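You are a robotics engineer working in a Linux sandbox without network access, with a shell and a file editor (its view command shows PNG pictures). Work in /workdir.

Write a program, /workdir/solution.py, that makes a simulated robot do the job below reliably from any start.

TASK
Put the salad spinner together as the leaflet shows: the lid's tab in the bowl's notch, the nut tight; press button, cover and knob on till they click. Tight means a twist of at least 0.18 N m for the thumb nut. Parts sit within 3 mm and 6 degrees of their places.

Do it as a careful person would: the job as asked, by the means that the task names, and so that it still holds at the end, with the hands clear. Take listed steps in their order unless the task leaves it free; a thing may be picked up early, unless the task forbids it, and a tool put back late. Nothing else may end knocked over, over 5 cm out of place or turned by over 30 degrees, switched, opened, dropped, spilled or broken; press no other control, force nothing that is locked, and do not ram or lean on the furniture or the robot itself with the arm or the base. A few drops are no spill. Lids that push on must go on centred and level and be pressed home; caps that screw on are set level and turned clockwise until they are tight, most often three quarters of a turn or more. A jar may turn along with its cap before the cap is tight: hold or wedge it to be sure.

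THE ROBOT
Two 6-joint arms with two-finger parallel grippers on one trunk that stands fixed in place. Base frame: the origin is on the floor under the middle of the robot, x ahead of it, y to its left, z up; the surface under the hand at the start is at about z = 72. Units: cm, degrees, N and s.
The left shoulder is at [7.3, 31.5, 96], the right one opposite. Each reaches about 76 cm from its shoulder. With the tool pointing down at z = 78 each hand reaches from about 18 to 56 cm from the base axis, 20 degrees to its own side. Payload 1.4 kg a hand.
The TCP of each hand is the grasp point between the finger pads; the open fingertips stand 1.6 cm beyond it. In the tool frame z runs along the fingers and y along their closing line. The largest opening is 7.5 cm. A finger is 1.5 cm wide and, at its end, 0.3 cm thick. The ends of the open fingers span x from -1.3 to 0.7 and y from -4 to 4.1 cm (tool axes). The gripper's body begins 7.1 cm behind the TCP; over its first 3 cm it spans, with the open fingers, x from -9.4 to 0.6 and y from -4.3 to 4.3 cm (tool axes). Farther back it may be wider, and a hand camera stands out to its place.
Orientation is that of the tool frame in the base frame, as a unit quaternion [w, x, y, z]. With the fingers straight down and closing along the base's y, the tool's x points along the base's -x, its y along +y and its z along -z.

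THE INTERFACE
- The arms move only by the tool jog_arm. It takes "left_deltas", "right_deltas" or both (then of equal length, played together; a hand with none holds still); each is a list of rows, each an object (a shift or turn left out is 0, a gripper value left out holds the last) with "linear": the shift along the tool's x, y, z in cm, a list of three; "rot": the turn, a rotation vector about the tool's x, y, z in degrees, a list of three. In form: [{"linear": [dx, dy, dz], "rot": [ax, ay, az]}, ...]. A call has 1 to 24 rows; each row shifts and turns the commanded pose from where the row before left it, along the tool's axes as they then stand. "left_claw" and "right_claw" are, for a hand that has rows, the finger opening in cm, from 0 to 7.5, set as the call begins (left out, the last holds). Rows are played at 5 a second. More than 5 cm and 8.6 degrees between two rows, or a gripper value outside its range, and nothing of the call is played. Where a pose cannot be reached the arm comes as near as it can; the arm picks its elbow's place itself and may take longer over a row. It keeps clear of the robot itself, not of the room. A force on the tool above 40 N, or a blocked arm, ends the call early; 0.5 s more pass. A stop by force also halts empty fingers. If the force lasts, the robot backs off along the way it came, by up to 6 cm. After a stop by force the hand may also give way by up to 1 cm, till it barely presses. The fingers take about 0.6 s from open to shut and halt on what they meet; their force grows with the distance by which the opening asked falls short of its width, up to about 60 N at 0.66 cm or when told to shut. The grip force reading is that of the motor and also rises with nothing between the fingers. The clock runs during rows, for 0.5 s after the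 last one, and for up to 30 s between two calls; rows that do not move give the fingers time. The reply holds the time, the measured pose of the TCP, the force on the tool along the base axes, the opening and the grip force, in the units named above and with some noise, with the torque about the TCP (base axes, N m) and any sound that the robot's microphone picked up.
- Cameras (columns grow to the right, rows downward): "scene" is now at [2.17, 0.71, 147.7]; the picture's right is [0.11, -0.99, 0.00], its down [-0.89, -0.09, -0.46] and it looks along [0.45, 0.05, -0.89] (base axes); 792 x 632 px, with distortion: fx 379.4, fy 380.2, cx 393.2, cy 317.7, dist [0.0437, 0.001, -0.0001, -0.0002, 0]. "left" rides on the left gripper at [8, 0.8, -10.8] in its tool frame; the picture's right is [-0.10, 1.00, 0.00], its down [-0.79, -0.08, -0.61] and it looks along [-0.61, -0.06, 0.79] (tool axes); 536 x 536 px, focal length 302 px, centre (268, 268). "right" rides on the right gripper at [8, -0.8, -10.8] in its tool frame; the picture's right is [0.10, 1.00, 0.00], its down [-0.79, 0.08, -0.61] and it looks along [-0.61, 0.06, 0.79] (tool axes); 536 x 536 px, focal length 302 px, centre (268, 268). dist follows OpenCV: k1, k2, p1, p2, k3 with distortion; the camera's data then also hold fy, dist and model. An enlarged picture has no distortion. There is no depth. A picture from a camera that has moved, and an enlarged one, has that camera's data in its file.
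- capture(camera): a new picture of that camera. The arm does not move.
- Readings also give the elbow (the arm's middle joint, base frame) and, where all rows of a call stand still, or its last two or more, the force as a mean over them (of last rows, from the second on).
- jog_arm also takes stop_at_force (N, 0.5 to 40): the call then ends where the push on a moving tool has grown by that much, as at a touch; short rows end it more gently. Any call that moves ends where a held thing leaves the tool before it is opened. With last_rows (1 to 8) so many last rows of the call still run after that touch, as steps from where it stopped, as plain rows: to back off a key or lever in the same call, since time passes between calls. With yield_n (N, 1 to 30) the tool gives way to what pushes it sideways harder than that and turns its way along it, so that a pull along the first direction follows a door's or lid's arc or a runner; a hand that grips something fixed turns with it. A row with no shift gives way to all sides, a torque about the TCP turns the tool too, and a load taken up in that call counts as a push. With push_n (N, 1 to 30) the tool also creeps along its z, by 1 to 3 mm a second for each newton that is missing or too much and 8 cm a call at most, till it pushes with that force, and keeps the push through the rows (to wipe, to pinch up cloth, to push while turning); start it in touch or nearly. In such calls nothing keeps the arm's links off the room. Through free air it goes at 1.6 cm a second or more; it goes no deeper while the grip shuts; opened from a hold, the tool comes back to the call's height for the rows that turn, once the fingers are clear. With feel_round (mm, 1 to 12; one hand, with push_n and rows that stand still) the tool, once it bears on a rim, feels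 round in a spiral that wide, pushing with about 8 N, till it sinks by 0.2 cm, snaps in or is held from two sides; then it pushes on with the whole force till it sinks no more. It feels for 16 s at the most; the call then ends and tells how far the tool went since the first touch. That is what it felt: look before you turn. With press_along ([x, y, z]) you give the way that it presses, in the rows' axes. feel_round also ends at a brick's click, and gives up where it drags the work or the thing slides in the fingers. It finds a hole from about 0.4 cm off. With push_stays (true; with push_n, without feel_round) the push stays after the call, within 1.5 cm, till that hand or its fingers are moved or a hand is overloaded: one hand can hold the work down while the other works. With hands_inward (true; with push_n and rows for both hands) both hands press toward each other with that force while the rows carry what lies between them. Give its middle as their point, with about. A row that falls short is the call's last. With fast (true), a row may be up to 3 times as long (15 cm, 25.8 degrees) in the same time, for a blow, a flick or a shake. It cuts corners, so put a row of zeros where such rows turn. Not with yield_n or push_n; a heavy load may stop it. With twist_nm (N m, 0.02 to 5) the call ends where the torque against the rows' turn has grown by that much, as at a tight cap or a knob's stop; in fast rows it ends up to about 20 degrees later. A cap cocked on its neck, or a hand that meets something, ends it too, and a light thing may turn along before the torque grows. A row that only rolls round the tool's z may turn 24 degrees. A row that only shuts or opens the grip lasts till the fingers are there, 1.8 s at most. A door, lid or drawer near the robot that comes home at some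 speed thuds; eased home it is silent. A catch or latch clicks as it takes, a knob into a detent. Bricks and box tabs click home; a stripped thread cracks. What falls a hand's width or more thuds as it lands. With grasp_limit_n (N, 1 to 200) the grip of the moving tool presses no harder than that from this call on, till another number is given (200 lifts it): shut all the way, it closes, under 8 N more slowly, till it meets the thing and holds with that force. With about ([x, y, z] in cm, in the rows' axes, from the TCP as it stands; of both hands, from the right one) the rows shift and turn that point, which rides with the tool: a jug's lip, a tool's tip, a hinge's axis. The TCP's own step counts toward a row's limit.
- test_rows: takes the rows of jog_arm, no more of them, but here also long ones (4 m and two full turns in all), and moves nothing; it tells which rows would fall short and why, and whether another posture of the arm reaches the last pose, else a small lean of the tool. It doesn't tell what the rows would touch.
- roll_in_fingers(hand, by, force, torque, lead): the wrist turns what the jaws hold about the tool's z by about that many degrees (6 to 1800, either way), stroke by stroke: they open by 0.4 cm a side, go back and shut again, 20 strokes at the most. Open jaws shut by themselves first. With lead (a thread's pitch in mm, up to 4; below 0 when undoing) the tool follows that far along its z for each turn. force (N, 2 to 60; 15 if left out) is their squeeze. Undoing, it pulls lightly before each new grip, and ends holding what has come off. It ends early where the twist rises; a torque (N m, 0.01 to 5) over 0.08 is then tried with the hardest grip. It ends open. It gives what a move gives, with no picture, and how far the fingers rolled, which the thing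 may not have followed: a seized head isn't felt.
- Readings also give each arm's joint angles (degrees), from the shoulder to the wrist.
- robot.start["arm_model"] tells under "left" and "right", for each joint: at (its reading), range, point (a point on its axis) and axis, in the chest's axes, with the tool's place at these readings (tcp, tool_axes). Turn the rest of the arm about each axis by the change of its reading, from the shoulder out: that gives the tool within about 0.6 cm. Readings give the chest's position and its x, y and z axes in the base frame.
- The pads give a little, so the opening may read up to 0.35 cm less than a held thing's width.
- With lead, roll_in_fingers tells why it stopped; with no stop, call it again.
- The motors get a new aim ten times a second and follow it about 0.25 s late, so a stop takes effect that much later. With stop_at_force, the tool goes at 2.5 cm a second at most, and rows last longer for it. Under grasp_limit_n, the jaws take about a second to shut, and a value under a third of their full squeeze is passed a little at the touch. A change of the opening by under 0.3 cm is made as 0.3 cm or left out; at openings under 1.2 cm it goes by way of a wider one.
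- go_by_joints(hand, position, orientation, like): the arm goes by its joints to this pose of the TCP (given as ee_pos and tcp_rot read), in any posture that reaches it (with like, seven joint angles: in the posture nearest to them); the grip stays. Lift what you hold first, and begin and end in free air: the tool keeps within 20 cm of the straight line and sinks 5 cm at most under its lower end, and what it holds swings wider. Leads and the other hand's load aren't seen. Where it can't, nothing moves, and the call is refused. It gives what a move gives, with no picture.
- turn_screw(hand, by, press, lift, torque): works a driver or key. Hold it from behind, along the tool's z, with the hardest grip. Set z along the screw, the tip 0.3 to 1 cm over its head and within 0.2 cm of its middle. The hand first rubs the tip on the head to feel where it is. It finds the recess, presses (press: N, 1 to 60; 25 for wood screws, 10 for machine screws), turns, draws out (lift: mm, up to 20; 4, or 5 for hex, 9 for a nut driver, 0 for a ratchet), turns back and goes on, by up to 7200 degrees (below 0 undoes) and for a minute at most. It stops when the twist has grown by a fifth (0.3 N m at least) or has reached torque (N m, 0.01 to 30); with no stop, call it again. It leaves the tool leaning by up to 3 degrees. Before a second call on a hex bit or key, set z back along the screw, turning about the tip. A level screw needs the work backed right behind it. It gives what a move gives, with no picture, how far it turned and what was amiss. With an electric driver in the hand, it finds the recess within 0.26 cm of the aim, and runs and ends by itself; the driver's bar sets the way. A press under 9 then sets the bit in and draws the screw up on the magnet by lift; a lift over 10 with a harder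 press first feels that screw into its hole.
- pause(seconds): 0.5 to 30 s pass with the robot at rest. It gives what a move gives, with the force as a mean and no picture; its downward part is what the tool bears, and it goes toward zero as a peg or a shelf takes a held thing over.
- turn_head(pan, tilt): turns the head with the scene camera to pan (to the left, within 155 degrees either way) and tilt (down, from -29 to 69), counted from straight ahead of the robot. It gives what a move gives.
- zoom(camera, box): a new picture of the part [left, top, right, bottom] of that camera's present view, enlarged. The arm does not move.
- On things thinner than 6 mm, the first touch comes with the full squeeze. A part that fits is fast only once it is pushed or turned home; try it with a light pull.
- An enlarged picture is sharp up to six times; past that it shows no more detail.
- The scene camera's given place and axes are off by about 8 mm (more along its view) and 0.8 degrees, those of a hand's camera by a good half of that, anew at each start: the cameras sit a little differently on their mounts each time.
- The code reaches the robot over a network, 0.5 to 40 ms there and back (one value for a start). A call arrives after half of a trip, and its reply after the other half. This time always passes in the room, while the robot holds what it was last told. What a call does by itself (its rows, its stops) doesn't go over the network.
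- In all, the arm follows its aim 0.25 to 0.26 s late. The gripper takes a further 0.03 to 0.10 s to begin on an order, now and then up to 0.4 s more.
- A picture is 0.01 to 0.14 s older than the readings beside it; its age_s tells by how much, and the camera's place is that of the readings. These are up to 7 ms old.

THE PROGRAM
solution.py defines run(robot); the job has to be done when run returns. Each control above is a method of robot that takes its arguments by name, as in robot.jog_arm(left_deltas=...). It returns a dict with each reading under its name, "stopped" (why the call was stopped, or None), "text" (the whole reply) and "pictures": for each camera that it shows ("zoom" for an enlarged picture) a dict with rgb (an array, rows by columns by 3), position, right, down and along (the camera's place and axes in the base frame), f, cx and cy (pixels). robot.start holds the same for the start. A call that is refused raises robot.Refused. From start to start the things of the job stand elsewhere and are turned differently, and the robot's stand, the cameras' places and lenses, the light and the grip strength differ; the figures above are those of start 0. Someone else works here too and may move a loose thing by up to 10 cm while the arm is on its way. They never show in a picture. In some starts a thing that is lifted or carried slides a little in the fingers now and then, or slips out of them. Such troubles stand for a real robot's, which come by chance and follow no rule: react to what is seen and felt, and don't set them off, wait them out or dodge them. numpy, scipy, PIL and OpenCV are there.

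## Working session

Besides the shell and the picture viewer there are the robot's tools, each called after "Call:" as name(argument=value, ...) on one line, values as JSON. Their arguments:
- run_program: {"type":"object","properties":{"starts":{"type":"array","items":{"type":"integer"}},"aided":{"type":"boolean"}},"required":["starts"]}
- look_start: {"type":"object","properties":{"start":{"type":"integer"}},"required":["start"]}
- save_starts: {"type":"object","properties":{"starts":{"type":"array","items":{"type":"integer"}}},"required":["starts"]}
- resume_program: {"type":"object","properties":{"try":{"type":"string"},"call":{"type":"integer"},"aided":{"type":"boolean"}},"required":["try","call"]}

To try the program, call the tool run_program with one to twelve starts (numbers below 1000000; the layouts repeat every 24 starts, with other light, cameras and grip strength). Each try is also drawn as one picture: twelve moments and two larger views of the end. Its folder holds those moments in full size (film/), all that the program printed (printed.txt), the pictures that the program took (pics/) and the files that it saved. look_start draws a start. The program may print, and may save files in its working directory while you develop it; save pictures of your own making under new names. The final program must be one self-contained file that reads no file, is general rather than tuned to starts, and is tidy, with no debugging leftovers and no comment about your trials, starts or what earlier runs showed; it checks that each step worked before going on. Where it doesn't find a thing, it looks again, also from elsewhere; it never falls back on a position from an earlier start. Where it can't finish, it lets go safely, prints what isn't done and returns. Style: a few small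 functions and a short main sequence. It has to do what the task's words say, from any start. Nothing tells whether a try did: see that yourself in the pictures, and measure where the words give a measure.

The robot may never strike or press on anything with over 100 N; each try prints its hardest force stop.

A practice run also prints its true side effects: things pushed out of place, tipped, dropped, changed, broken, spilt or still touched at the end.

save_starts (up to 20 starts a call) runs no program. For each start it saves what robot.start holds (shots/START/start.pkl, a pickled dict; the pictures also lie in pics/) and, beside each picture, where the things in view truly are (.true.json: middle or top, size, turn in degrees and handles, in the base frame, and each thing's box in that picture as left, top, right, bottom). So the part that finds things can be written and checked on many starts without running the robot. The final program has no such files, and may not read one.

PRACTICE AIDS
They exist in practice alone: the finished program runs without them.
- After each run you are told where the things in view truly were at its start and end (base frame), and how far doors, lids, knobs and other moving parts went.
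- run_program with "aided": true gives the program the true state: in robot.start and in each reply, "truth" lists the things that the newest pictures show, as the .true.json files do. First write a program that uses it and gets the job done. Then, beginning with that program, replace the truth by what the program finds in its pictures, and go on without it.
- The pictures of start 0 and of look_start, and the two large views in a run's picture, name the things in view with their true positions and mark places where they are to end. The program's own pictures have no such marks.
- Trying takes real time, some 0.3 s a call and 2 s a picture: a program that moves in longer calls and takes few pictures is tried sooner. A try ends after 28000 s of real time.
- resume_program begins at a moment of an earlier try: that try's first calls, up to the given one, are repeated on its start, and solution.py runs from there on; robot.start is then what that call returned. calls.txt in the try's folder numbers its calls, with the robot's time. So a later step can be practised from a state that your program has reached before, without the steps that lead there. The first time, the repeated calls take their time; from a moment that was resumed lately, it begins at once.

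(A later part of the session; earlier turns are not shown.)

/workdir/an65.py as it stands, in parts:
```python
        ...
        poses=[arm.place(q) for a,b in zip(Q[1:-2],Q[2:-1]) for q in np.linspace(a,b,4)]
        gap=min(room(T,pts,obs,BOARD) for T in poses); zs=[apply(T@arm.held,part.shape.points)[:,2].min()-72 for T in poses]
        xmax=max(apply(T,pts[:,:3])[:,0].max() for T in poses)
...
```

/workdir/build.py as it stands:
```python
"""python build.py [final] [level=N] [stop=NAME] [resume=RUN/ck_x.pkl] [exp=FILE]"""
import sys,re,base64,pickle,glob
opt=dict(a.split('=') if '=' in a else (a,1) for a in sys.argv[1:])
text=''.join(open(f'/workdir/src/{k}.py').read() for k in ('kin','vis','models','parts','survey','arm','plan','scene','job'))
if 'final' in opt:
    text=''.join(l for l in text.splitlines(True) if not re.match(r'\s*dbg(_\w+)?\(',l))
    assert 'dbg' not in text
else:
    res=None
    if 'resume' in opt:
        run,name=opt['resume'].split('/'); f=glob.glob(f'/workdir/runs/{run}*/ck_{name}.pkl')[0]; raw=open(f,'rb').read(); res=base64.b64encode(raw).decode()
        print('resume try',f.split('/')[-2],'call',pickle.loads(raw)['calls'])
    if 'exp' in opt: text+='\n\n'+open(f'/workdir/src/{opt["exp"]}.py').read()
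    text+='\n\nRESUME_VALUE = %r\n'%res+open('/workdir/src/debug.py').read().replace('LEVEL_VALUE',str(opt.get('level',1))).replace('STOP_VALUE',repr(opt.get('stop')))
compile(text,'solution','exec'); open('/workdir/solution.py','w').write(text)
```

```bash
cd /workdir && cat src/arm.py src/parts.py
```

```text
# ---------------------------------------------------------------- cameras and arms

class Mishap(Exception):
    """A step went wrong and may be tried again."""


class Failure(Exception):
    """The job cannot go on."""


class Camera:
    def __init__(self, robot, name, picture):
        self.robot, self.name = robot, name
        self.f, self.centre = picture['f'], np.array([picture['cx'], picture['cy']])
        self.size = np.array(picture['rgb'].shape[1::-1])

    def look(self, place, points, margin):
        """The view from this pose, enlarged on the points with a margin in cm."""
        points = np.reshape(apply(inv(place), points), (-1, 3))
        depth = np.maximum(points[:, 2:], 3)
        uv, pad = points[:, :2] / depth * self.f + self.centre, margin * self.f / depth
        low, high = np.clip((uv - pad).min(0), 0, self.size), np.clip((uv + pad).max(0), 0, self.size)
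        half = self.size * np.clip(((high - low) / self.size).max(), 1 / 6, 0.99) / 2
        middle = np.clip((low + high) / 2, half, self.size - half)
        box = [int(round(v)) for v in np.r_[middle - half, middle + half]]
        return View(self.robot.zoom(camera=self.name, box=box)['pictures']['zoom'], place)


class Head:
    """The scene camera, turned to the table once and for all. Its frame, made level, is the world's."""

    def __init__(self, robot):
        robot.turn_head(pan=0, tilt=57)
        picture = robot.capture(camera='scene')['pictures']['scene']
        self.camera, self.pose = Camera(robot, 'scene', picture), camera_pose(picture)

    def look(self, points, margin):
        return self.camera.look(self.pose, points, margin)


class Arm:
    """One arm. It learns how its joints' readings are off, and by how much friction leaves them behind their aims.

    offsets, shim: the lasting and the local correction of its readings; lens: its camera's pose in the tool frame;
    load, held: the part in its fingers, and that part's pose in the tool frame."""
    JERK = np.array([0.25, 0.15, 0.3, 0.15, 0.12, 0.12])
    DOUBT = np.diag(np.square([1.5, 1.0, 1.5, 3.0, 2.5, 2.0, 1.5, 1.5, 0.6]))
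    STIFFNESS = np.array([80.0, 80.0, 80.0, 10.0, 10.0, 10.0])
    SUBSETS = [np.array([(k >> j) & 1 for j in range(6)], bool) for k in range(1, 64)]

    def __init__(self, robot, side):
        self.robot, self.side, self.name = robot, side, side + ' arm'
        self.camera = Camera(robot, side, robot.start['pictures'][side])
        self.offsets, self.doubt, self.shim, self.learnt = np.zeros(9), self.DOUBT, np.eye(4), np.zeros((2, 6))
        self.move, self.load, self.held, self.clarity, self.clicked = None, None, None, 0.0, False
        self.shut = self.parked = False
        self.read(robot.start)
        self.aim = self.pose
        self.lens = inv(self.pose) @ camera_pose(robot.start['pictures'][side])

    # ------------------------------------------------------------ where it is

    def place(self, q):
        return self.shim @ pose(self.offsets[6:]) @ forward(self.side, q + self.offsets[:6])

    def joints(self, T):
        return inverse(self.side, pose(-self.offsets[6:]) @ inv(self.shim) @ T) - self.offsets[:6]

    def within(self, T, elbow):
        """The pose, drawn in toward the shoulder till the elbow is bent this far."""
        inward = unit(np.r_[[6, 30 * SIDE[self.side]] - T[:2, 3], 0])
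        poses = np.array([pose(way * inward) @ T for way in np.arange(0, 20, 0.5)])
        return poses[np.argmax(self.joints(poses)[:, 2] >= elbow)]

    def radial(self):
        """Turns the arm's axes (outward, sideways, up) into those of the base."""
        return rot([0, 0, self.q[0]])

    def jacobian(self, point=(0, 0, 0), q=None):
        """Shift of a tool point, and turn, per degree of each joint, in the arm's axes."""
        q = self.q if q is None else q
        slopes = np.array([twist(self.place(q), self.place(q + 0.1 * e), point) * 10 for e in np.eye(6)])
        return (slopes.reshape(6, 2, 3) @ rot([0, 0, q[0]])).reshape(6, 6).T

    def error(self, target, point=(0, 0, 0)):
        """The way to the target for a tool point, in the arm's axes."""
        return (twist(self.pose, target, point).reshape(2, 3) @ self.radial()).ravel()

    def read(self, reply):
        """The joint angles are rounded; the reading of the tool's position refines them."""
        a, s = reply[self.side + '_joint angles'], SIDE[self.side]
        q = np.array([-s * a[0], a[1], a[3] - 90, a[4] - 90, s * (a[5] - 90), s * a[6]])
        p = forward(self.side, q)[:3, 3]
        J = np.array([forward(self.side, q + 0.1 * e)[:3, 3] - p for e in np.eye(6)]).T * 10
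        self.q = q + J.T @ np.linalg.solve(J @ J.T + 0.1 * np.eye(3), reply[self.side + '_ee_pos'] - p)
        self.pose = self.place(self.q)
        self.opening, self.torque = reply[self.side + '_grip_width'], reply[self.side + '_moment'][2]
        self.clicked |= 'snap' in reply.get('heard', '')

    def learn(self, seen, known):
        """Correct the offsets from a thing of known pose as the hand camera shows it, but for its turn."""
        relative = inv(self.pose) @ seen
        self.unpin()
        seen = self.pose @ relative
        J = np.c_[np.kron(np.eye(2), self.radial()) @ self.jacobian(relative[:3, 3]), np.eye(6)[:, :3]][:5]
        error = np.r_[known[:3, 3] - seen[:3, 3], np.degrees(np.cross(seen[:3, 2], known[:3, 2]))[:2]]
        self.doubt = self.doubt + np.diag(np.square([0.15] * 6 + [0.05] * 3))
        gain = self.doubt @ J.T @ np.linalg.inv(J @ self.doubt @ J.T + np.diag(np.square([0.1, 0.1, 0.1, 0.2, 0.2])))
        self.offsets += gain @ error
        self.doubt -= gain @ J @ self.doubt
        self.pose = self.place(self.q)
        self.pin(self.pose @ relative, known @ turn(z=yaw_of(inv(known) @ self.pose @ relative)))
        dbg('   learn', self.side, 'error', error, 'offsets', self.offsets)

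    def pin(self, seen, known):
        """Shift the arm's idea of its pose so that, hereabouts, what it sees agrees with what is known."""
        self.shim = known @ inv(seen) @ self.shim
        self.pose = self.place(self.q)

    def unpin(self):
        self.pin(self.shim, np.eye(4))

    def look(self, points, margin):
        return self.camera.look(self.pose @ self.lens, points, margin)

    def blocker(self, margin=0.08):
        return Hand(self.opening, margin), self.pose

    # ------------------------------------------------------------ orders to the motors

    def finish(self, reply):
        self.read(reply)
        self.parked = False
        dbg_reply(self, reply)
        if reply['stopped']:
            self.aim = forward(self.side, self.q)
            raise Mishap('the %s %s' % (self.name, reply['stopped']))

    def send(self, q):
        """Aim the joints at these angles in one hop."""
        q, s = np.clip(q, LOW, HIGH), SIDE[self.side]
        T = forward(self.side, q)
        quaternion = np.roll(Rotation.from_matrix(T[:3, :3]).as_quat(), 1)
        posture = np.array([-s * q[0], q[1], 0, q[2] + 90, q[3] + 90, s * q[4] + 90, s * q[5]])
        try:
            reply = self.robot.go_by_joints(hand=self.side, position=T[:3, 3].tolist(),
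                                            orientation=quaternion.tolist(), like=posture.tolist())
        except self.robot.Refused:
            dbg('   REFUSED', q)
            return self.play([q])
        self.aim = T
        self.finish(reply)

    def play(self, aims, **stops):
        """Pass smoothly through the joint aims."""
        rows = []
        for q in aims:
            T = forward(self.side, q)
            step = inv(self.aim) @ T
            shift, spin = step[:3, 3], rotvec(step)
            n = int(max(np.linalg.norm(shift) / 4.5, np.linalg.norm(spin) / 8)) + 1
            for k in range(n):
                rows.append({'linear': (rot(-spin * k / n) @ shift / n).tolist(), 'rot': (spin / n).tolist()})
            self.aim = T
        for k in range(0, len(rows), 24):
            self.finish(self.robot.jog_arm(**{self.side + '_deltas': rows[k:k + 24]}, **stops))

    def grip(self, opening, force=40):
        rows = [{'linear': [0, 0, 0]}] * (4 if opening else 7)
        orders = {self.side + '_deltas': rows, self.side + '_claw': float(min(opening, 7.5))}
        self.shut = not opening
        self.finish(self.robot.jog_arm(grasp_limit_n=force, **orders))

    # ------------------------------------------------------------ moving against friction

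    def lags(self, q=None):
        """How far rising and falling joints stay behind their aims."""
        shoulder = max((self.q if q is None else q)[1], 0)
        return self.learnt + [[0.3, 0.55 + 0.02 * shoulder, 0.85, 1.1, 0.9, 0.8],
                              [-0.3, -0.95 - 0.027 * shoulder, -1.15, -1.15, -0.9, -0.8]]

    def lead(self, motion, q=None):
        """The lag to expect in joints that move by this much; a joint at rest is aimed at mid-play."""
        rising, falling = self.lags(q)
        return (rising + falling) / 2 + np.clip(motion / 0.03, -1, 1) * (rising - falling) / 2

    def note_lag(self, aim, motion, went):
        """Learn from where the joints came to rest: one that did not stir needs more."""
        stuck = went * np.sign(motion) < 0.04
        for way, known, learnt in zip((1, -1), self.lags(), self.learnt):
            excess = aim - self.q - known
            change = np.where(stuck, way * np.clip(way * excess + 0.06, 0.06, 0.3), np.clip(0.5 * excess, -0.6, 0.6))
            learnt += change * (way * motion > 0.02)
        self.learnt = np.clip(self.learnt, -1.5, 1.5)

    def relax(self):
        self.send(self.q + self.lead(np.zeros(6)))

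    def step(self, motion, free=True):
        """Move the joints by a little. Their lag is learnt only in free air."""
        before, aim = self.q, self.q + motion + self.lead(motion)
        self.send(aim)
        if free:
            self.note_lag(aim, motion, self.q - before)
        dbg('      step', motion, 'went', self.q - before, 'lag', aim - self.q, level=2)

    def nudge(self, target, tolerance, point=(0, 0, 0), free=True):
        """One step toward the target by the steadiest joints that will do. Gives whether any was worth while."""
        error, J = self.error(target, point) / tolerance, self.jacobian(point) / np.reshape(tolerance, (6, 1))
        choices = []
        for use in self.SUBSETS:
            motion = np.zeros(6)
            motion[use] = np.linalg.solve(J[:, use].T @ J[:, use] + 0.02 * np.eye(use.sum()), J[:, use].T @ error)
            if not use[2] or self.q[2] + motion[2] > min(self.q[2], -58):
                choices.append((np.sum((J @ motion - error) ** 2) + np.sum((J * self.JERK * use) ** 2), motion))
        cost, motion = min(choices, key=first)
        if cost < error @ error - 0.3:
            self.step(motion, free)
        return cost < error @ error - 0.3

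    def settle(self, target, tolerance, point=(0, 0, 0), tries=6):
        """Bring a tool point within the tolerance (arm's axes) of the target."""
        for _ in range(tries):
            if np.any(np.abs(self.error(target, point)) > tolerance):
                self.nudge(target, tolerance, point)

    def slide(self, target, point=(0, 0, 0), free=True):
        """To the target along a straight line, piece by piece."""
        start, way = self.pose, twist(self.pose, target, point)
        n = int(np.linalg.norm(way[:3]) / 1.5) + 1
        for k in range(1, n + 1):
            self.nudge(nudged(start, way * k / n, apply(start, point)), (0.1, 0.1, 0.2, 1.5, 1.5, 1.5), point, free)

    def touch_down(self, target):
        """Straight down toward the target, till something bears the load."""
        reach = 0.6
        while reach < 1.3 and self.pose[2, 3] > target[2, 3]:
            height = self.pose[2, 3]
            self.nudge(rise(height - reach - target[2, 3]) @ target, (0.2, 0.2, 0.1, 2, 2, 2), free=False)
            reach = 0.6 if height - self.pose[2, 3] > 0.25 else reach + 0.4

    def lifted(self, q, point, height, outward=0.0):
        """The joint angles that raise a tool point by the shoulder and the wrist's pitch alone."""
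        goal = apply(self.place(q), point) + rot([0, 0, q[0]]) @ [outward, 0, height]
        for _ in range(3):
            way = (goal - apply(self.place(q), point)) @ rot([0, 0, q[0]])
            q = q + np.eye(6)[:, [1, 3]] @ np.linalg.solve(self.jacobian(point, q)[np.ix_([0, 2], [1, 3])], way[[0, 2]])
        return q

    def peck(self, gap, depth, point):
        """Down by the shoulder alone, whose arc is sure. If held up past the gap, sweep outward."""
        start, aim = apply(self.pose, point)[2], self.q + self.lead(np.eye(6)[1])
        rising, falling = self.lags()
        aim[1] += 0.5 * gap
        for _ in range(7):
            aim[1] += 0.3
            self.send(aim)
            sunk = start - apply(self.pose, point)[2]
            dbg('      peck', sunk, 'lag', aim - self.q, level=2)
            if sunk > depth:
                break
            if sunk > gap - 0.15 and aim[1] - self.q[1] > rising[1] + 0.45:
                aim[3] = min(aim[3], self.q[3] + falling[3]) - 0.25

    def let_go(self, spread):
        """Open the fingers by this much and draw them off upward."""
        self.relax()
        self.grip(self.opening + spread)
        self.held = self.load = None
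        self.slide(rise(2.5) @ self.pose, free=False)

    def bearing(self, q, force, point, motion=None):
        """The aim so far past these joint angles that a tool point bears down with the force."""
        torques = -self.jacobian(point, q)[2] * np.degrees(0.01) * force
        lead = self.lead(torques * [0, 1, 1, 1, 0, 0] if motion is None else motion, q)
        return q + lead + np.degrees(torques / self.STIFFNESS)

    def screw(self, path, torque, helper):
        """Follow the path, bearing down lightly: smoothly till the twist grows, then step by step up to the torque.

        A stop slackens both arms, so the helping one gets its aim anew. Gives whether the torque was reached."""
        aims = [self.bearing(q, 6, TIP, motion / 10) for q, motion in zip(path, np.gradient(path, axis=0))]
        self.send(aims[0])
        try:
            self.play(aims[1:], twist_nm=0.15)
        except Mishap:
            helper.send(inverse(helper.side, helper.aim))
            for aim in aims[np.abs(path - self.q)[:, 5].argmin():]:
                self.send(aim)
                dbg('     turn', self.q[5], self.opening, 'M', self.torque)
                if self.torque > torque:
                    break
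        return self.torque > torque

    def arc(self, centre):
        """The joint angles that take the leaning right hand clockwise about its fingertips, in small even steps."""
        path = self.joints(np.array([hand_pose(centre, a, 45) @ pose(-TIP) for a in np.arange(90, -12, -0.5)]))
        path = path[((path > STEADY + 10) & (path < HIGH - 10)).all(1)]
        if len(path) < 40:
            raise Mishap('it is out of reach')
        length = np.cumsum(np.abs(np.diff(path, axis=0, prepend=path[:1]) / [4, 4, 2.4, 4, 4, 4]).max(1))
        return path[np.unique(length.astype(int), return_index=True)[1]]

    def go(self, *targets):
        """Through the poses in turn, by joint steps of some 3 cm."""
        q, aims, motion = self.q, [], np.zeros(6)
        short = twist(self.place(np.clip(self.joints(targets[-1]), LOW, HIGH)), targets[-1])
        if np.linalg.norm(short[:3]) > 4 or np.linalg.norm(short[3:]) > 20:
            raise Mishap('the %s cannot reach there' % self.name)
        for T in targets:
            goal = np.clip(self.joints(T), LOW, HIGH)
            way = twist(self.place(q), self.place(goal))
            length = max(np.linalg.norm(way[:3]), np.linalg.norm(way[3:]) / 2.2)
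            if length > 0.05:
                n, motion = int(length / 3) + 2, goal - q
                shares = (1 - np.cos(np.arange(1, n + 1) * np.pi / n)) / 4 + np.arange(1, n + 1) / n / 2
                aims += [q + motion * share + self.lead(motion, q + motion * share) for share in shares]
                q = goal
        if aims:
            self.play(aims[:-1])
            self.send(aims[-1])
            self.learnt = self.learnt * 0.5
            motion = motion * (np.abs(motion) > 1.5)
            self.note_lag(aims[-1], motion, motion)


TABLE, BOARD, THREAD = 72.0, 72.8, 0.75
# Windows of hue, saturation and brightness (as a multiple of the picture's median).
COLOURS = {'white': ((-99, 199), (-1, 55), (1.12, 9)), 'black': ((-99, 199), (-1, 100), (0, 0.58)),
           'green': ((35, 68), (100, 999), (0.3, 9)), 'yellow': ((17.5, 30), (165, 999), (0.4, 9)),
           'orange': ((7, 16.5), (172, 999), (0.5, 9)), 'red': ((-8, 6), (140, 999), (0.4, 9))}
SPOKES = {'drive plate': 8, 'small gear': 12, 'large gear': 24}
# Turns after which a part looks nearly, but not quite, the same.
TWINS = {'drive plate': (0, 45), 'lid': (0, -8, 8), 'small gear': (0, 30, 60), 'large gear': range(0, 90, 15),
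         'cover': (0, 180)}
# Tilts from which the squat parts right themselves when let go.
SWAY = {'bush': 36, 'small gear': 38, 'large gear': 42, 'crank': 70, 'nut': 36}
# The thickness of the hollow parts.
WALLS = {'bowl': 0.5, 'basket': 0.5}
ROUND = range(0, 360, 15)


def grips_of(name, holds):
    """The tool poses, in a part's frame, in which it can be held; their widths; and what each costs."""
    grips = []
    for rank, (points, headings, width) in enumerate(holds):
        # Fingers that lean far would catch the small gear's teeth before its short hub.
        leans = range(-30, 31, 5) if name == 'small gear' and width < 2 else range(-180, 180, 5)
        for point, heading in zip(np.broadcast_to(points, (len(headings), 3)), headings):
            for lean in leans:
                depth = np.interp(abs(lean), (45, 65, 115, 135), (0, 0.55, 0.55, 0.1))
                grips.append((hand_pose(point, heading, lean) @ pose(depth * UP - TIP), width, 0.6 * rank))
    if name == 'knob':
        grips += [(pose(SHAPES[name].middle) @ turn(z=spin) @ turn(x=side) @ hand_pose(UP, 0, 0), 3.3, 0.6)
                  for spin in range(0, 360, 10) for side in (90, -90)]
    return [np.array(column) for column in zip(*grips)]


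class Part:
    """What is known of a part.

    blob: core radius, outer radius and height of its patch of colour;
    period: the turn that leaves it unchanged (0 if it is round);
    leaning, lying: the tilts at which it may be found on an edge or on its side;
    holds: (point where the fingertips may cross it, headings of the hand, width), best first;
    mate, seat: the part that carries it, and its origin in that part's frame;
    gates: heights over the seat where it must be centred, and how well;
    drop: how far over the seat it may be let go; play: how far it may be turned and still go on."""

    def __init__(self, name, colour=None, blob=None, period=0, leaning=(), lying=(), holds=(), mate=None, seat=None,
                 gates=(), drop=0.1, play=0):
        self.name, self.shape, self.colour, self.blob = name, SHAPES[name], colour, blob
        self.period, self.leaning, self.lying, self.grips = period, leaning, lying, grips_of(name, holds)
        self.mate, self.seat, self.gates, self.drop, self.play = mate, seat, gates, drop, play
        self.big = self.shape.radius > 6
        self.pose, self.placed, self.fast, self.tight = None, False, False, False

    def points(self):
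        return apply(self.pose, self.shape.points)

    def middle(self):
        return apply(self.pose, self.shape.middle)

    def attitudes(self):
        """The ways it may be turned as it lies about."""
        spins = np.arange(3) * 120 / SPOKES[self.name] if self.name in SPOKES else np.arange(0, self.period or 1, 15)
        flat = [turn(y=angle) @ turn(z=spin) for angle in ([0] if self.big else [0, 180]) for spin in spins]
        leaning = [turn(z=a) @ turn(y=angle) @ turn(z=spin - a) for angle in self.leaning
                   for a in range(0, 360, 60 if angle < 25 else 30) for spin in spins]
        lying = [turn(z=a) @ turn(y=angle) @ turn(z=spin) for angle in self.lying
                 for a in range(0, 360, 30) for spin in (spins if self.period < 360 else (0, 90, 180, 270))]
        return flat + leaning + lying

    def odds(self, T):
        """Parts mostly stand upright."""
        if tilt(T) < 4 or self.name == 'knob':
            return 1.0
        return 0.85 if self.name == 'crank' and tilt(T) > 40 else 0.96

    def twin(self, T, like):
        """Of the poses that look the same as T, the one nearest to another."""
        spin = -yaw_of(inv(like) @ T)
        return T @ turn(z=self.period * round(spin / self.period) if self.period else spin)

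    def shun(self, grip):
        """Make grips like this one, which went wrong, a worse choice."""
        grips, _, ranks = self.grips
        ranks += 0.7 * ((grips[:, :3, :3] * grip[:3, :3]).sum((1, 2)) > 2.85)


def make_parts():
    """The parts in the leaflet's order."""
    rim = [[apply(turn(z=a), (0, y, z)) for a in ROUND for y in (8.22, -8.22)] for z in (6.45, 6.7)]
    parts = [
        Part('bowl'),
        Part('basket', 'green', (7.0, 15.0, 4.0),
             holds=[(points, np.repeat(ROUND, 2), 0.46) for points in rim],
             mate='bowl', seat=(0, 0, 0.9), gates=[(9.0, 0.5), (1.9, 0.15)], drop=1.3),
        Part('drive plate', 'white', (7.0, 13.0, 1.7), period=90,
             holds=[((0, 0, 1.0), ROUND, 1.54), ((0, 0, 1.7), ROUND, 1.54), ((0, 0, 2.9), ROUND, 0.8)],
             mate='bowl', seat=(0, 0, 8.72), gates=[(2.3, 0.25), (0.8, 0.12)], drop=0.2, play=1),
        Part('lid', 'white', (8.0, 14.0, 1.8), period=360,
             holds=[((*AXLE, 2.0), ROUND, 0.76), ((*AXLE, 3.2), ROUND, 0.76), ((*BOSS, 0.5), ROUND, 3.0)],
             mate='bowl', seat=(0, 0, 10.29), gates=[(3.0, 0.25), (0.7, 0.1)], drop=0.03, play=1),
        Part('bush', 'black', (1.7, 3.5, 1.2), leaning=(20, 40), lying=(90,),
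             holds=[((0, 0, 0.7), ROUND, 3.2), ((0, 0, 0.95), ROUND, 3.2)],
             mate='lid', seat=(0, 0, -0.6), gates=[(3.05, 0.12), (1.65, 0.1)], drop=0.3),
        Part('small gear', 'yellow', (1.3, 3.0, 1.2), period=90, leaning=(20, 38), lying=(113, 90, 70),
             holds=[((0, 0, 0.42), ROUND, 2.6), ((0, 0, 0.6), ROUND, 2.6), ((0, 0, 1.15), ROUND, 1.76)],
             mate='drive plate', seat=(0, 0, 2.45), gates=[(1.55, 0.04)], drop=0.3, play=10),
        Part('large gear', 'orange', (2.5, 5.0, 1.5), period=90, leaning=(17,), lying=(120,),
             holds=[((0, 0, 1.4), ROUND, 2.04), ((0, 0, 1.9), ROUND, 2.04), ((0, 0, 0.45), ROUND, 4.85)],
             mate='lid', seat=(*AXLE, 0.85), gates=[(4.63, 0.06), (1.1, 0.1)], drop=0.2, play=3),
        Part('button', 'red', (1.6, 3.5, 1.6), leaning=(30, 100), lying=(73,),
             holds=[((0, 0, 1.85), ROUND, 2.8)],
             mate='lid', seat=(*BOSS, 0.02), gates=[(1.38, 0.1)], drop=0.3),
        Part('cover', 'green', (4.0, 8.0, 2.5), period=360, leaning=(9,), lying=(90,),
             holds=[((0, 0, 1.5), (0, 180), 5.8), ((0, 0, 2.1), (0, 180), 5.8)],
             mate='lid', seat=(AXLE[0] - 1.41, 0, 0), gates=[(5.5, 0.4), (2.6, 0.2), (1.75, 0.1), (0.6, 0.06)],
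             drop=0.05, play=0.3),
        Part('crank', 'white', (2.2, 6.0, 1.2), period=360, leaning=(18,), lying=(90, 163),
             holds=[((*PIN, 1.2), ROUND, 0.8), ((*PIN, 1.5), ROUND, 0.8), ((0.6, 0, 0.45), (0, 180), 2.8)],
             mate='large gear', seat=(0, 0, 2.6), gates=[(2.05, 0.15), (0.9, 0.04)], drop=0.05, play=6),
        Part('nut', 'black', (1.5, 3.5, 1.2), leaning=(18, 35), lying=(90,),
             holds=[((0, 0, 0.45), ROUND, 2.6), ((0, 0, 0.7), ROUND, 2.6)],
             mate='lid', seat=(*AXLE, 4.37 + THREAD), gates=[(0.4, 0.06)], drop=0.05),
        Part('knob', 'green', (1.6, 3.8, 1.7), leaning=(60, 110), lying=(86,),
             holds=[((0, 0, 1.2), ROUND, 2.4), ((0, 0, 1.8), ROUND, 2.4)],
             mate='crank', seat=(*PIN, 0.9), gates=[(1.7, 0.08)], drop=0.6)]
    return {part.name: part for part in parts}
```

```bash
cd /workdir && cat src/plan.py && sed -i 's/        gap=min(room/        if not poses: continue\n        gap=min(room/' an65.py && (timeout 500 python an65.py 0 > /tmp/a0.txt 2>&1 & timeout 500 python an65.py 1 > /tmp/a1.txt 2>&1; wait); wc -l /tmp/a0.txt /tmp/a1.txt
```

```text
# ---------------------------------------------------------------- choosing how to take a part

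def solids(things):
    """Each loft of the (shape, pose, wall) things as a box with round corners; with a wall, as a tube."""
    frames, sizes = [], []
    for shape, T, wall in things:
        for points in (piece.reshape(-1, 3) for piece in shape.lofts):
            middle, half = (points.max(0) + points.min(0)) / 2, np.ptp(points, axis=0) / 2
            corner = (half[:2].sum() - np.abs(points - middle)[:, :2].sum(1).max()) / (2 - np.sqrt(2))
            frames.append(inv(T @ pose(middle)))
            sizes.append([*half, min(corner, *half[:2]), wall or 99])
    return np.array(frames), np.array(sizes)


@functools.cache
def hand_points(opening):
    """Points on the hand, its wrist's motor and its camera's line of sight, each with the room it needs."""
    shares = np.r_[0:2:0.2, 2:3.01:0.125]
    rings = np.array([np.interp(shares, range(4), column) for column in FINGER.reshape(4, -1).T]).T.reshape(-1, 4, 3)
    one = np.concatenate([np.linspace(rings[:, a], rings[:, b], 4) for a, b in ((0, 1), (3, 2))]).reshape(-1, 3)
    one = np.c_[one + [0, opening / 2, 0], 0.1 + 0.1 * np.maximum(-one[:, 2], 0)]
    body = [[x, y, z, 1.5] for x in (-9.4, -6, -2.7, 0.6) for y in (-4.3, -1.5, 1.5, 4.3) for z in (-7.5, -11, -15)]
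    camera = [[8.5, 0, -11.4, 3.1], [4, 0, -10.5, 2.0], *([8 * s, 0, -10.8 * s, 0.2] for s in (0.35, 0.5, 0.65, 0.8))]
    wrist = [[x - 4.4, y, -16.6, 4.0] for x, y in circle(6.3, 12)[3:10]]
    return np.concatenate([one, one * [1, -1, 1, 1], body, camera, wrist])


def room(T, hand, obstacles, floor):
    """How far the hand, in this pose, stays clear of the obstacles and of the floor."""
    points, need = apply(T, hand[:, :3]), hand[:, 3]
    frames, sizes = obstacles
    near = np.linalg.norm(frames[:, :3] @ T[:, 3], axis=1) < np.linalg.norm(sizes[:, :3], axis=1) + 24
    frames, sizes = frames[near], sizes[near, None]
    d = np.abs(points @ frames[:, :3, :3].transpose(0, 2, 1) + frames[:, None, :3, 3]) - sizes[..., :3]
    flat = d[..., :2] + sizes[..., 3:4]
    side = np.linalg.norm(np.maximum(flat, 0), axis=2) + np.minimum(flat.max(2), 0) - sizes[..., 3]
    side = np.maximum(side, -side - sizes[..., 4])
    distance = np.hypot(np.maximum(side, 0), np.maximum(d[..., 2], 0)) + np.minimum(np.maximum(side, d[..., 2]), 0)
    ground = points[:, 2] - np.where(need > 1.4, BOARD, floor)
    return (np.minimum(distance.min(0, initial=99), ground) - need).min()


def awkwardness(arm, T):
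    """What it costs to hold the tool in these poses; endless near the joints' limits."""
    q, slope = arm.joints(T), T[..., 2, 2]
    cost = (q[..., 4] / 45) ** 2 + (q[..., 5] / 65) ** 2 + (np.maximum(-30 - q[..., 2], 0) / 9) ** 2
    cost = cost + 9 * np.maximum(0.8 + slope, 0) ** 2
    return np.where(((q > LOW + 6) & (q < HIGH - 6)).all(-1) & (slope < -0.3), cost, np.inf)


def screening(T, eye, point):
    """What it costs that the wrist, in these tool poses, stands between the eye and the point."""
    wrist = T[..., :3, :3] @ [-4.4, 0, -14] + T[..., :3, 3]
    return (np.maximum(15 - np.linalg.norm(np.cross(wrist - eye, unit(point - eye)), axis=-1), 0) / 5) ** 2


def cheapest(costs, limit):
    """The indices of the costs under the limit, cheapest first."""
    under = np.nonzero(costs < limit)
    return np.transpose(under)[np.argsort(costs[under])]


def free_spots(view, part, others):
    """For either side and the middle, a place near the robot where the table looks bare and even."""
    spots, reach = [], part.shape.radius + 1.5
    disc = np.concatenate([np.c_[circle(r, 30), np.zeros(30)] for r in np.linspace(0.3, reach, 8)])
    for wish in ((35, 25), (35, 0), (35, -25)):
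        places = np.mgrid[-5:13:1.5, -13:13.1:1.5, :1].reshape(3, -1).T + [*wish, BOARD]
        colours = np.log(view.sample(view.project(places[:, None] + disc)[0]) + 10)
        colours -= 0.7 * colours.mean(2, keepdims=True)
        uneven = np.linalg.norm(colours - np.median(colours, axis=1, keepdims=True), axis=2).max(1)
        gaps = [np.linalg.norm((places - other.middle())[:, :2], axis=1) - other.shape.radius for other in others]
        costs = 30 * np.maximum(uneven - 0.1, 0) + np.linalg.norm(places[:, :2] - wish, axis=1) / 8
        costs += np.maximum(reach + 5 - np.min(gaps, axis=0), 0) / 2
        spots.append((costs.min(), places[costs.argmin()]))
    return [spot for cost, spot in spots if cost < max(3, min(spots, key=first)[0] + 0.5)]


class Move:
    """A way to take a part from its start to a goal: to its seat if it goes home, else to a spot on the table."""

    def __init__(self, cost, arm, grip, width, start, goal, home):
        self.cost, self.arm, self.grip, self.width = cost, arm, grip, width
        self.start, self.goal, self.home = start, goal, home

    def gripping(self):
        return max(self.width - 0.6, 0.1) < self.arm.opening < self.width + 0.6


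class Planner:
    """Chooses the least awkward way to move a part, with room for the hand at both ends."""

    def __init__(self, arms, part, seats, obstacles, eye):
        self.arms, self.part, self.seats, self.obstacles = arms, part, np.array(seats), obstacles
        self.grips, self.widths, self.ranks = part.grips
        self.around, self.known = solids(obstacles), {}
        hands = self.seats[:, None] @ self.grips
        self.seating = 1.6 * self.holding(hands)
        if part.name == 'basket':
            self.seating += screening(hands, eye, apply(seats[0], part.shape.middle))
        if not part.big and part.name != 'cover':
            # The hand camera of a hand that leans far sees the lid too much from the side.
            self.seating += (np.maximum(139 - tilt(hands), 0) / 7) ** 2
        self.plenty = 7 + min(self.seating.min(), 20)

    def holding(self, poses):
        return np.array([awkwardness(arm, poses) for arm in self.arms])

    def squeeze(self, T, opening, things, floor):
        """What it costs that the hand has little room; it may brush a thing only as a last resort."""
        gap = room(T, hand_points(min(opening, 7.5)), things, floor)
        return np.inf if gap < -0.4 else 8 - 20 * gap if gap < 0 else 3 * max(0.15 - gap, 0)

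    def taking(self, start):
        """The squeeze, by grip, of taking the part from this pose."""
        things = solids(self.obstacles + [(self.part.shape, start, None)] * (self.part.name != 'basket'))
        on_edge = min(abs(tilt(start) - flat) for flat in (0, 180, *self.part.lying)) > 4
        floor = min(apply(start, self.part.shape.points)[:, 2].min() + 0.6 * on_edge, BOARD + 2)
        return lambda k: self.squeeze(start @ self.grips[k], self.widths[k] + 1.4, things, floor)

    def leaving(self, a, k):
        """The cost of the best seat for this arm and grip, and that seat."""
        best = np.inf, None
        for s, in cheapest(self.seating[a, :, k], self.seating[a, :, k].min() + 1):
            T = rise(self.part.drop) @ self.seats[s] @ self.grips[k]
            key = (np.round(T, 2) + 0.0).tobytes(), self.widths[k]
            if key not in self.known and self.part.name != 'basket':
                self.known[key] = self.squeeze(T, self.widths[k] + 0.7, self.around, TABLE)
            best = min(best, (self.seating[a, s, k] + self.known.get(key, 0), self.seats[s]), key=first)
        return best

    def direct(self, start, limit=np.inf):
        """The best move from the start to a seat, or None if it would cost more than the limit."""
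        costs, taking, best = self.holding(start @ self.grips) + self.ranks, self.taking(start), None
        bounds = costs + self.seating.min(1)
        for a, k in cheapest(bounds, limit):
            if bounds[a, k] >= limit:
                break
            cost, seat = self.leaving(a, k)
            if cost + costs[a, k] < limit and (cost := cost + costs[a, k] + taking(k)) < limit:
                limit, best = cost, Move(cost, self.arms[a], self.grips[k], self.widths[k], start, seat, True)
        return best

    def toppling(self, start, turns):
        """The tilts at which the part, let go so turned, comes to rest, and what that costs."""
        part, tilts = self.part, tilt(turns)
        rests = np.where((tilts < 45) | (part.name == 'crank'), 0, part.lying[0])
        slack = abs(tilts - np.where(rests, np.maximum(rests, 85), 0))
        costs = np.minimum((slack / 14) ** 2, 0.5 + slack / 12)
        costs[slack >= np.where(rests, 21, SWAY.get(part.name, 21))] = np.inf
        # A part is laid on its side only on its way to standing upright.
        costs[self.upright(start) & (rests > 0)] = np.inf
        return rests, costs

    def upright(self, T):
        return tilt(T) < (100 if self.part.name == 'cover' else 45)

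    def remaining(self, start, goal, rest, spot, limit):
        """What is left to do once the part, let go in the goal's pose, has settled at this tilt."""
        settled = pose(R=rot(unit(np.cross(UP, goal[:3, 2])) * (rest - tilt(goal)))) @ goal
        later = self.direct(resting(self.part, settled, *spot, BOARD), min(limit, self.plenty))
        # With no way home from there, upright is best, and next to it lying with the top toward the robot.
        return later.cost if later else self.plenty + rest / 60 * (2 + goal[0, 2]) + 6 * self.upright(start)

    def detour(self, start, spots, limit):
        """The best move to one of the spots, counting what is left to do from there."""
        part, taking, best, seen = self.part, self.taking(start), None, set()
        costs = self.holding(start @ self.grips) + self.ranks
        for k in np.nonzero(costs.min(0) < limit)[0]:
            costs[:, k] += taking(k)
        usable = np.nonzero(costs.min(0) < limit)[0]
        hands = np.array([hand_pose(spot + 2 * UP, heading, lean)
                          for spot in spots for heading in ROUND for lean in range(-50, 51, 10)])
        turns = hands[:, None, :3, :3] @ self.grips[usable, :3, :3].transpose(0, 2, 1)
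        rests, toppling = self.toppling(start, turns)
        bounds = costs[:, None, usable] + self.holding(hands)[..., None] + 1.5 + toppling
        ahead = np.where(rests[..., None], turns[..., 2], turns[..., 0])
        headings = np.degrees(np.arctan2(ahead[..., 1], ahead[..., 0]))
        kinds = np.round(headings % np.where(rests, 360, part.period or 1) / 20)
        for a, h, u in cheapest(bounds, limit):
            spot, k = hands[h, :2, 3], usable[u]
            kind = *spot, rests[h, u], kinds[h, u]
            if bounds[a, h, u] >= limit or kind in seen:
                continue
            goal = resting(part, pose(R=turns[h, u]), *spot, BOARD)
            cost = bounds[a, h, u] + self.squeeze(goal @ self.grips[k], self.widths[k] + 1.2, self.around, BOARD)
            if cost < limit:
                seen.add(kind)
                cost += self.remaining(start, goal, rests[h, u], spot, limit - cost)
            if cost < limit:
                limit, best = cost, Move(cost, self.arms[a], self.grips[k], self.widths[k], start, goal, False)
        return best
  131 /tmp/a0.txt
  131 /tmp/a1.txt
  262 total
```

```bash
cd /workdir && cat /tmp/a0.txt /tmp/a1.txt | grep -o 'gap [-0-9.]*' | awk '{print $2}' | sort -n | head -20 | tr '\n' ' '; echo; cat /tmp/a0.txt /tmp/a1.txt | grep -E 'gap (-|0\.|1\.)' | head -20; tail -12 /tmp/a0.txt
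```

```text
2.9 2.9 2.9 2.9 2.9 2.9 2.9 3.0 3.0 3.0 3.0 3.0 3.0 3.0 3.0 3.0 3.0 3.0 3.0 3.0 
060_start139 nut r  | seat gap 3.0 z 14/18/19 n12 x60 | spot gap 3.0 z 14/10/14 n15 x41 | spot gap 3.0 z 14/12/18 n11 x43 0.01s
060_start140 basket r  | seat gap 3.0 z 13/13/13 n7 x71 0.01s
060_start140 button l  | seat gap 4.4 z 6/13/19 n17 x64 | spot gap 3.0 z 6/4/6 n11 x52 | spot gap 3.0 z 6/11/19 n18 x57 0.02s
060_start140 crank r  | seat gap 3.0 z 5/13/19 n20 x65 | spot gap 3.0 z 5/11/19 n20 x59 | spot gap 3.0 z 5/4/5 n10 x45 0.01s
060_start140 knob r  | seat gap 3.0 z 12/18/19 n12 x62 | spot gap 3.0 z 12/9/12 n17 x44 | spot gap 3.0 z 12/8/12 n10 x44 0.01s
060_start140 lid l  | seat gap 3.5 z 16/16/16 n7 x74 0.01s
060_start140 small gear r  | seat gap 3.5 z 12/17/19 n9 x62 | spot gap 4.4 z 12/9/12 n9 x53 | spot gap 3.0 z 12/14/19 n19 x55 0.02s
060_start141 bush l  | seat gap 3.6 z 7/13/19 n13 x60 | spot gap 3.0 z 7/6/7 n11 x48 | spot gap 3.0 z 7/12/19 n19 x61 0.02s
060_start141 cover l  | seat gap 3.5 z 5/15/19 n15 x61 | spot gap 3.0 z 5/14/19 n17 x53 | spot gap 3.0 z 5/4/5 n13 x47 0.01s
060_start141 drive plate r  | seat gap 3.1 z 13/13/13 n7 x67 0.01s
060_start141 large gear l  | seat gap 3.0 z 5/14/19 n17 x62 | spot gap 4.0 z 5/5/6 n9 x48 | spot gap 3.0 z 5/12/19 n18 x56 0.02s
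060_start141 nut r  | seat gap 3.0 z 5/12/19 n18 x59 | spot gap 3.0 z 5/11/19 n21 x55 | spot gap 3.0 z 5/4/5 n11 x42 0.01s
```

```bash
cd /workdir && cp -r src src_ctx13 && python build.py level=2
```

```text
(no output)
```

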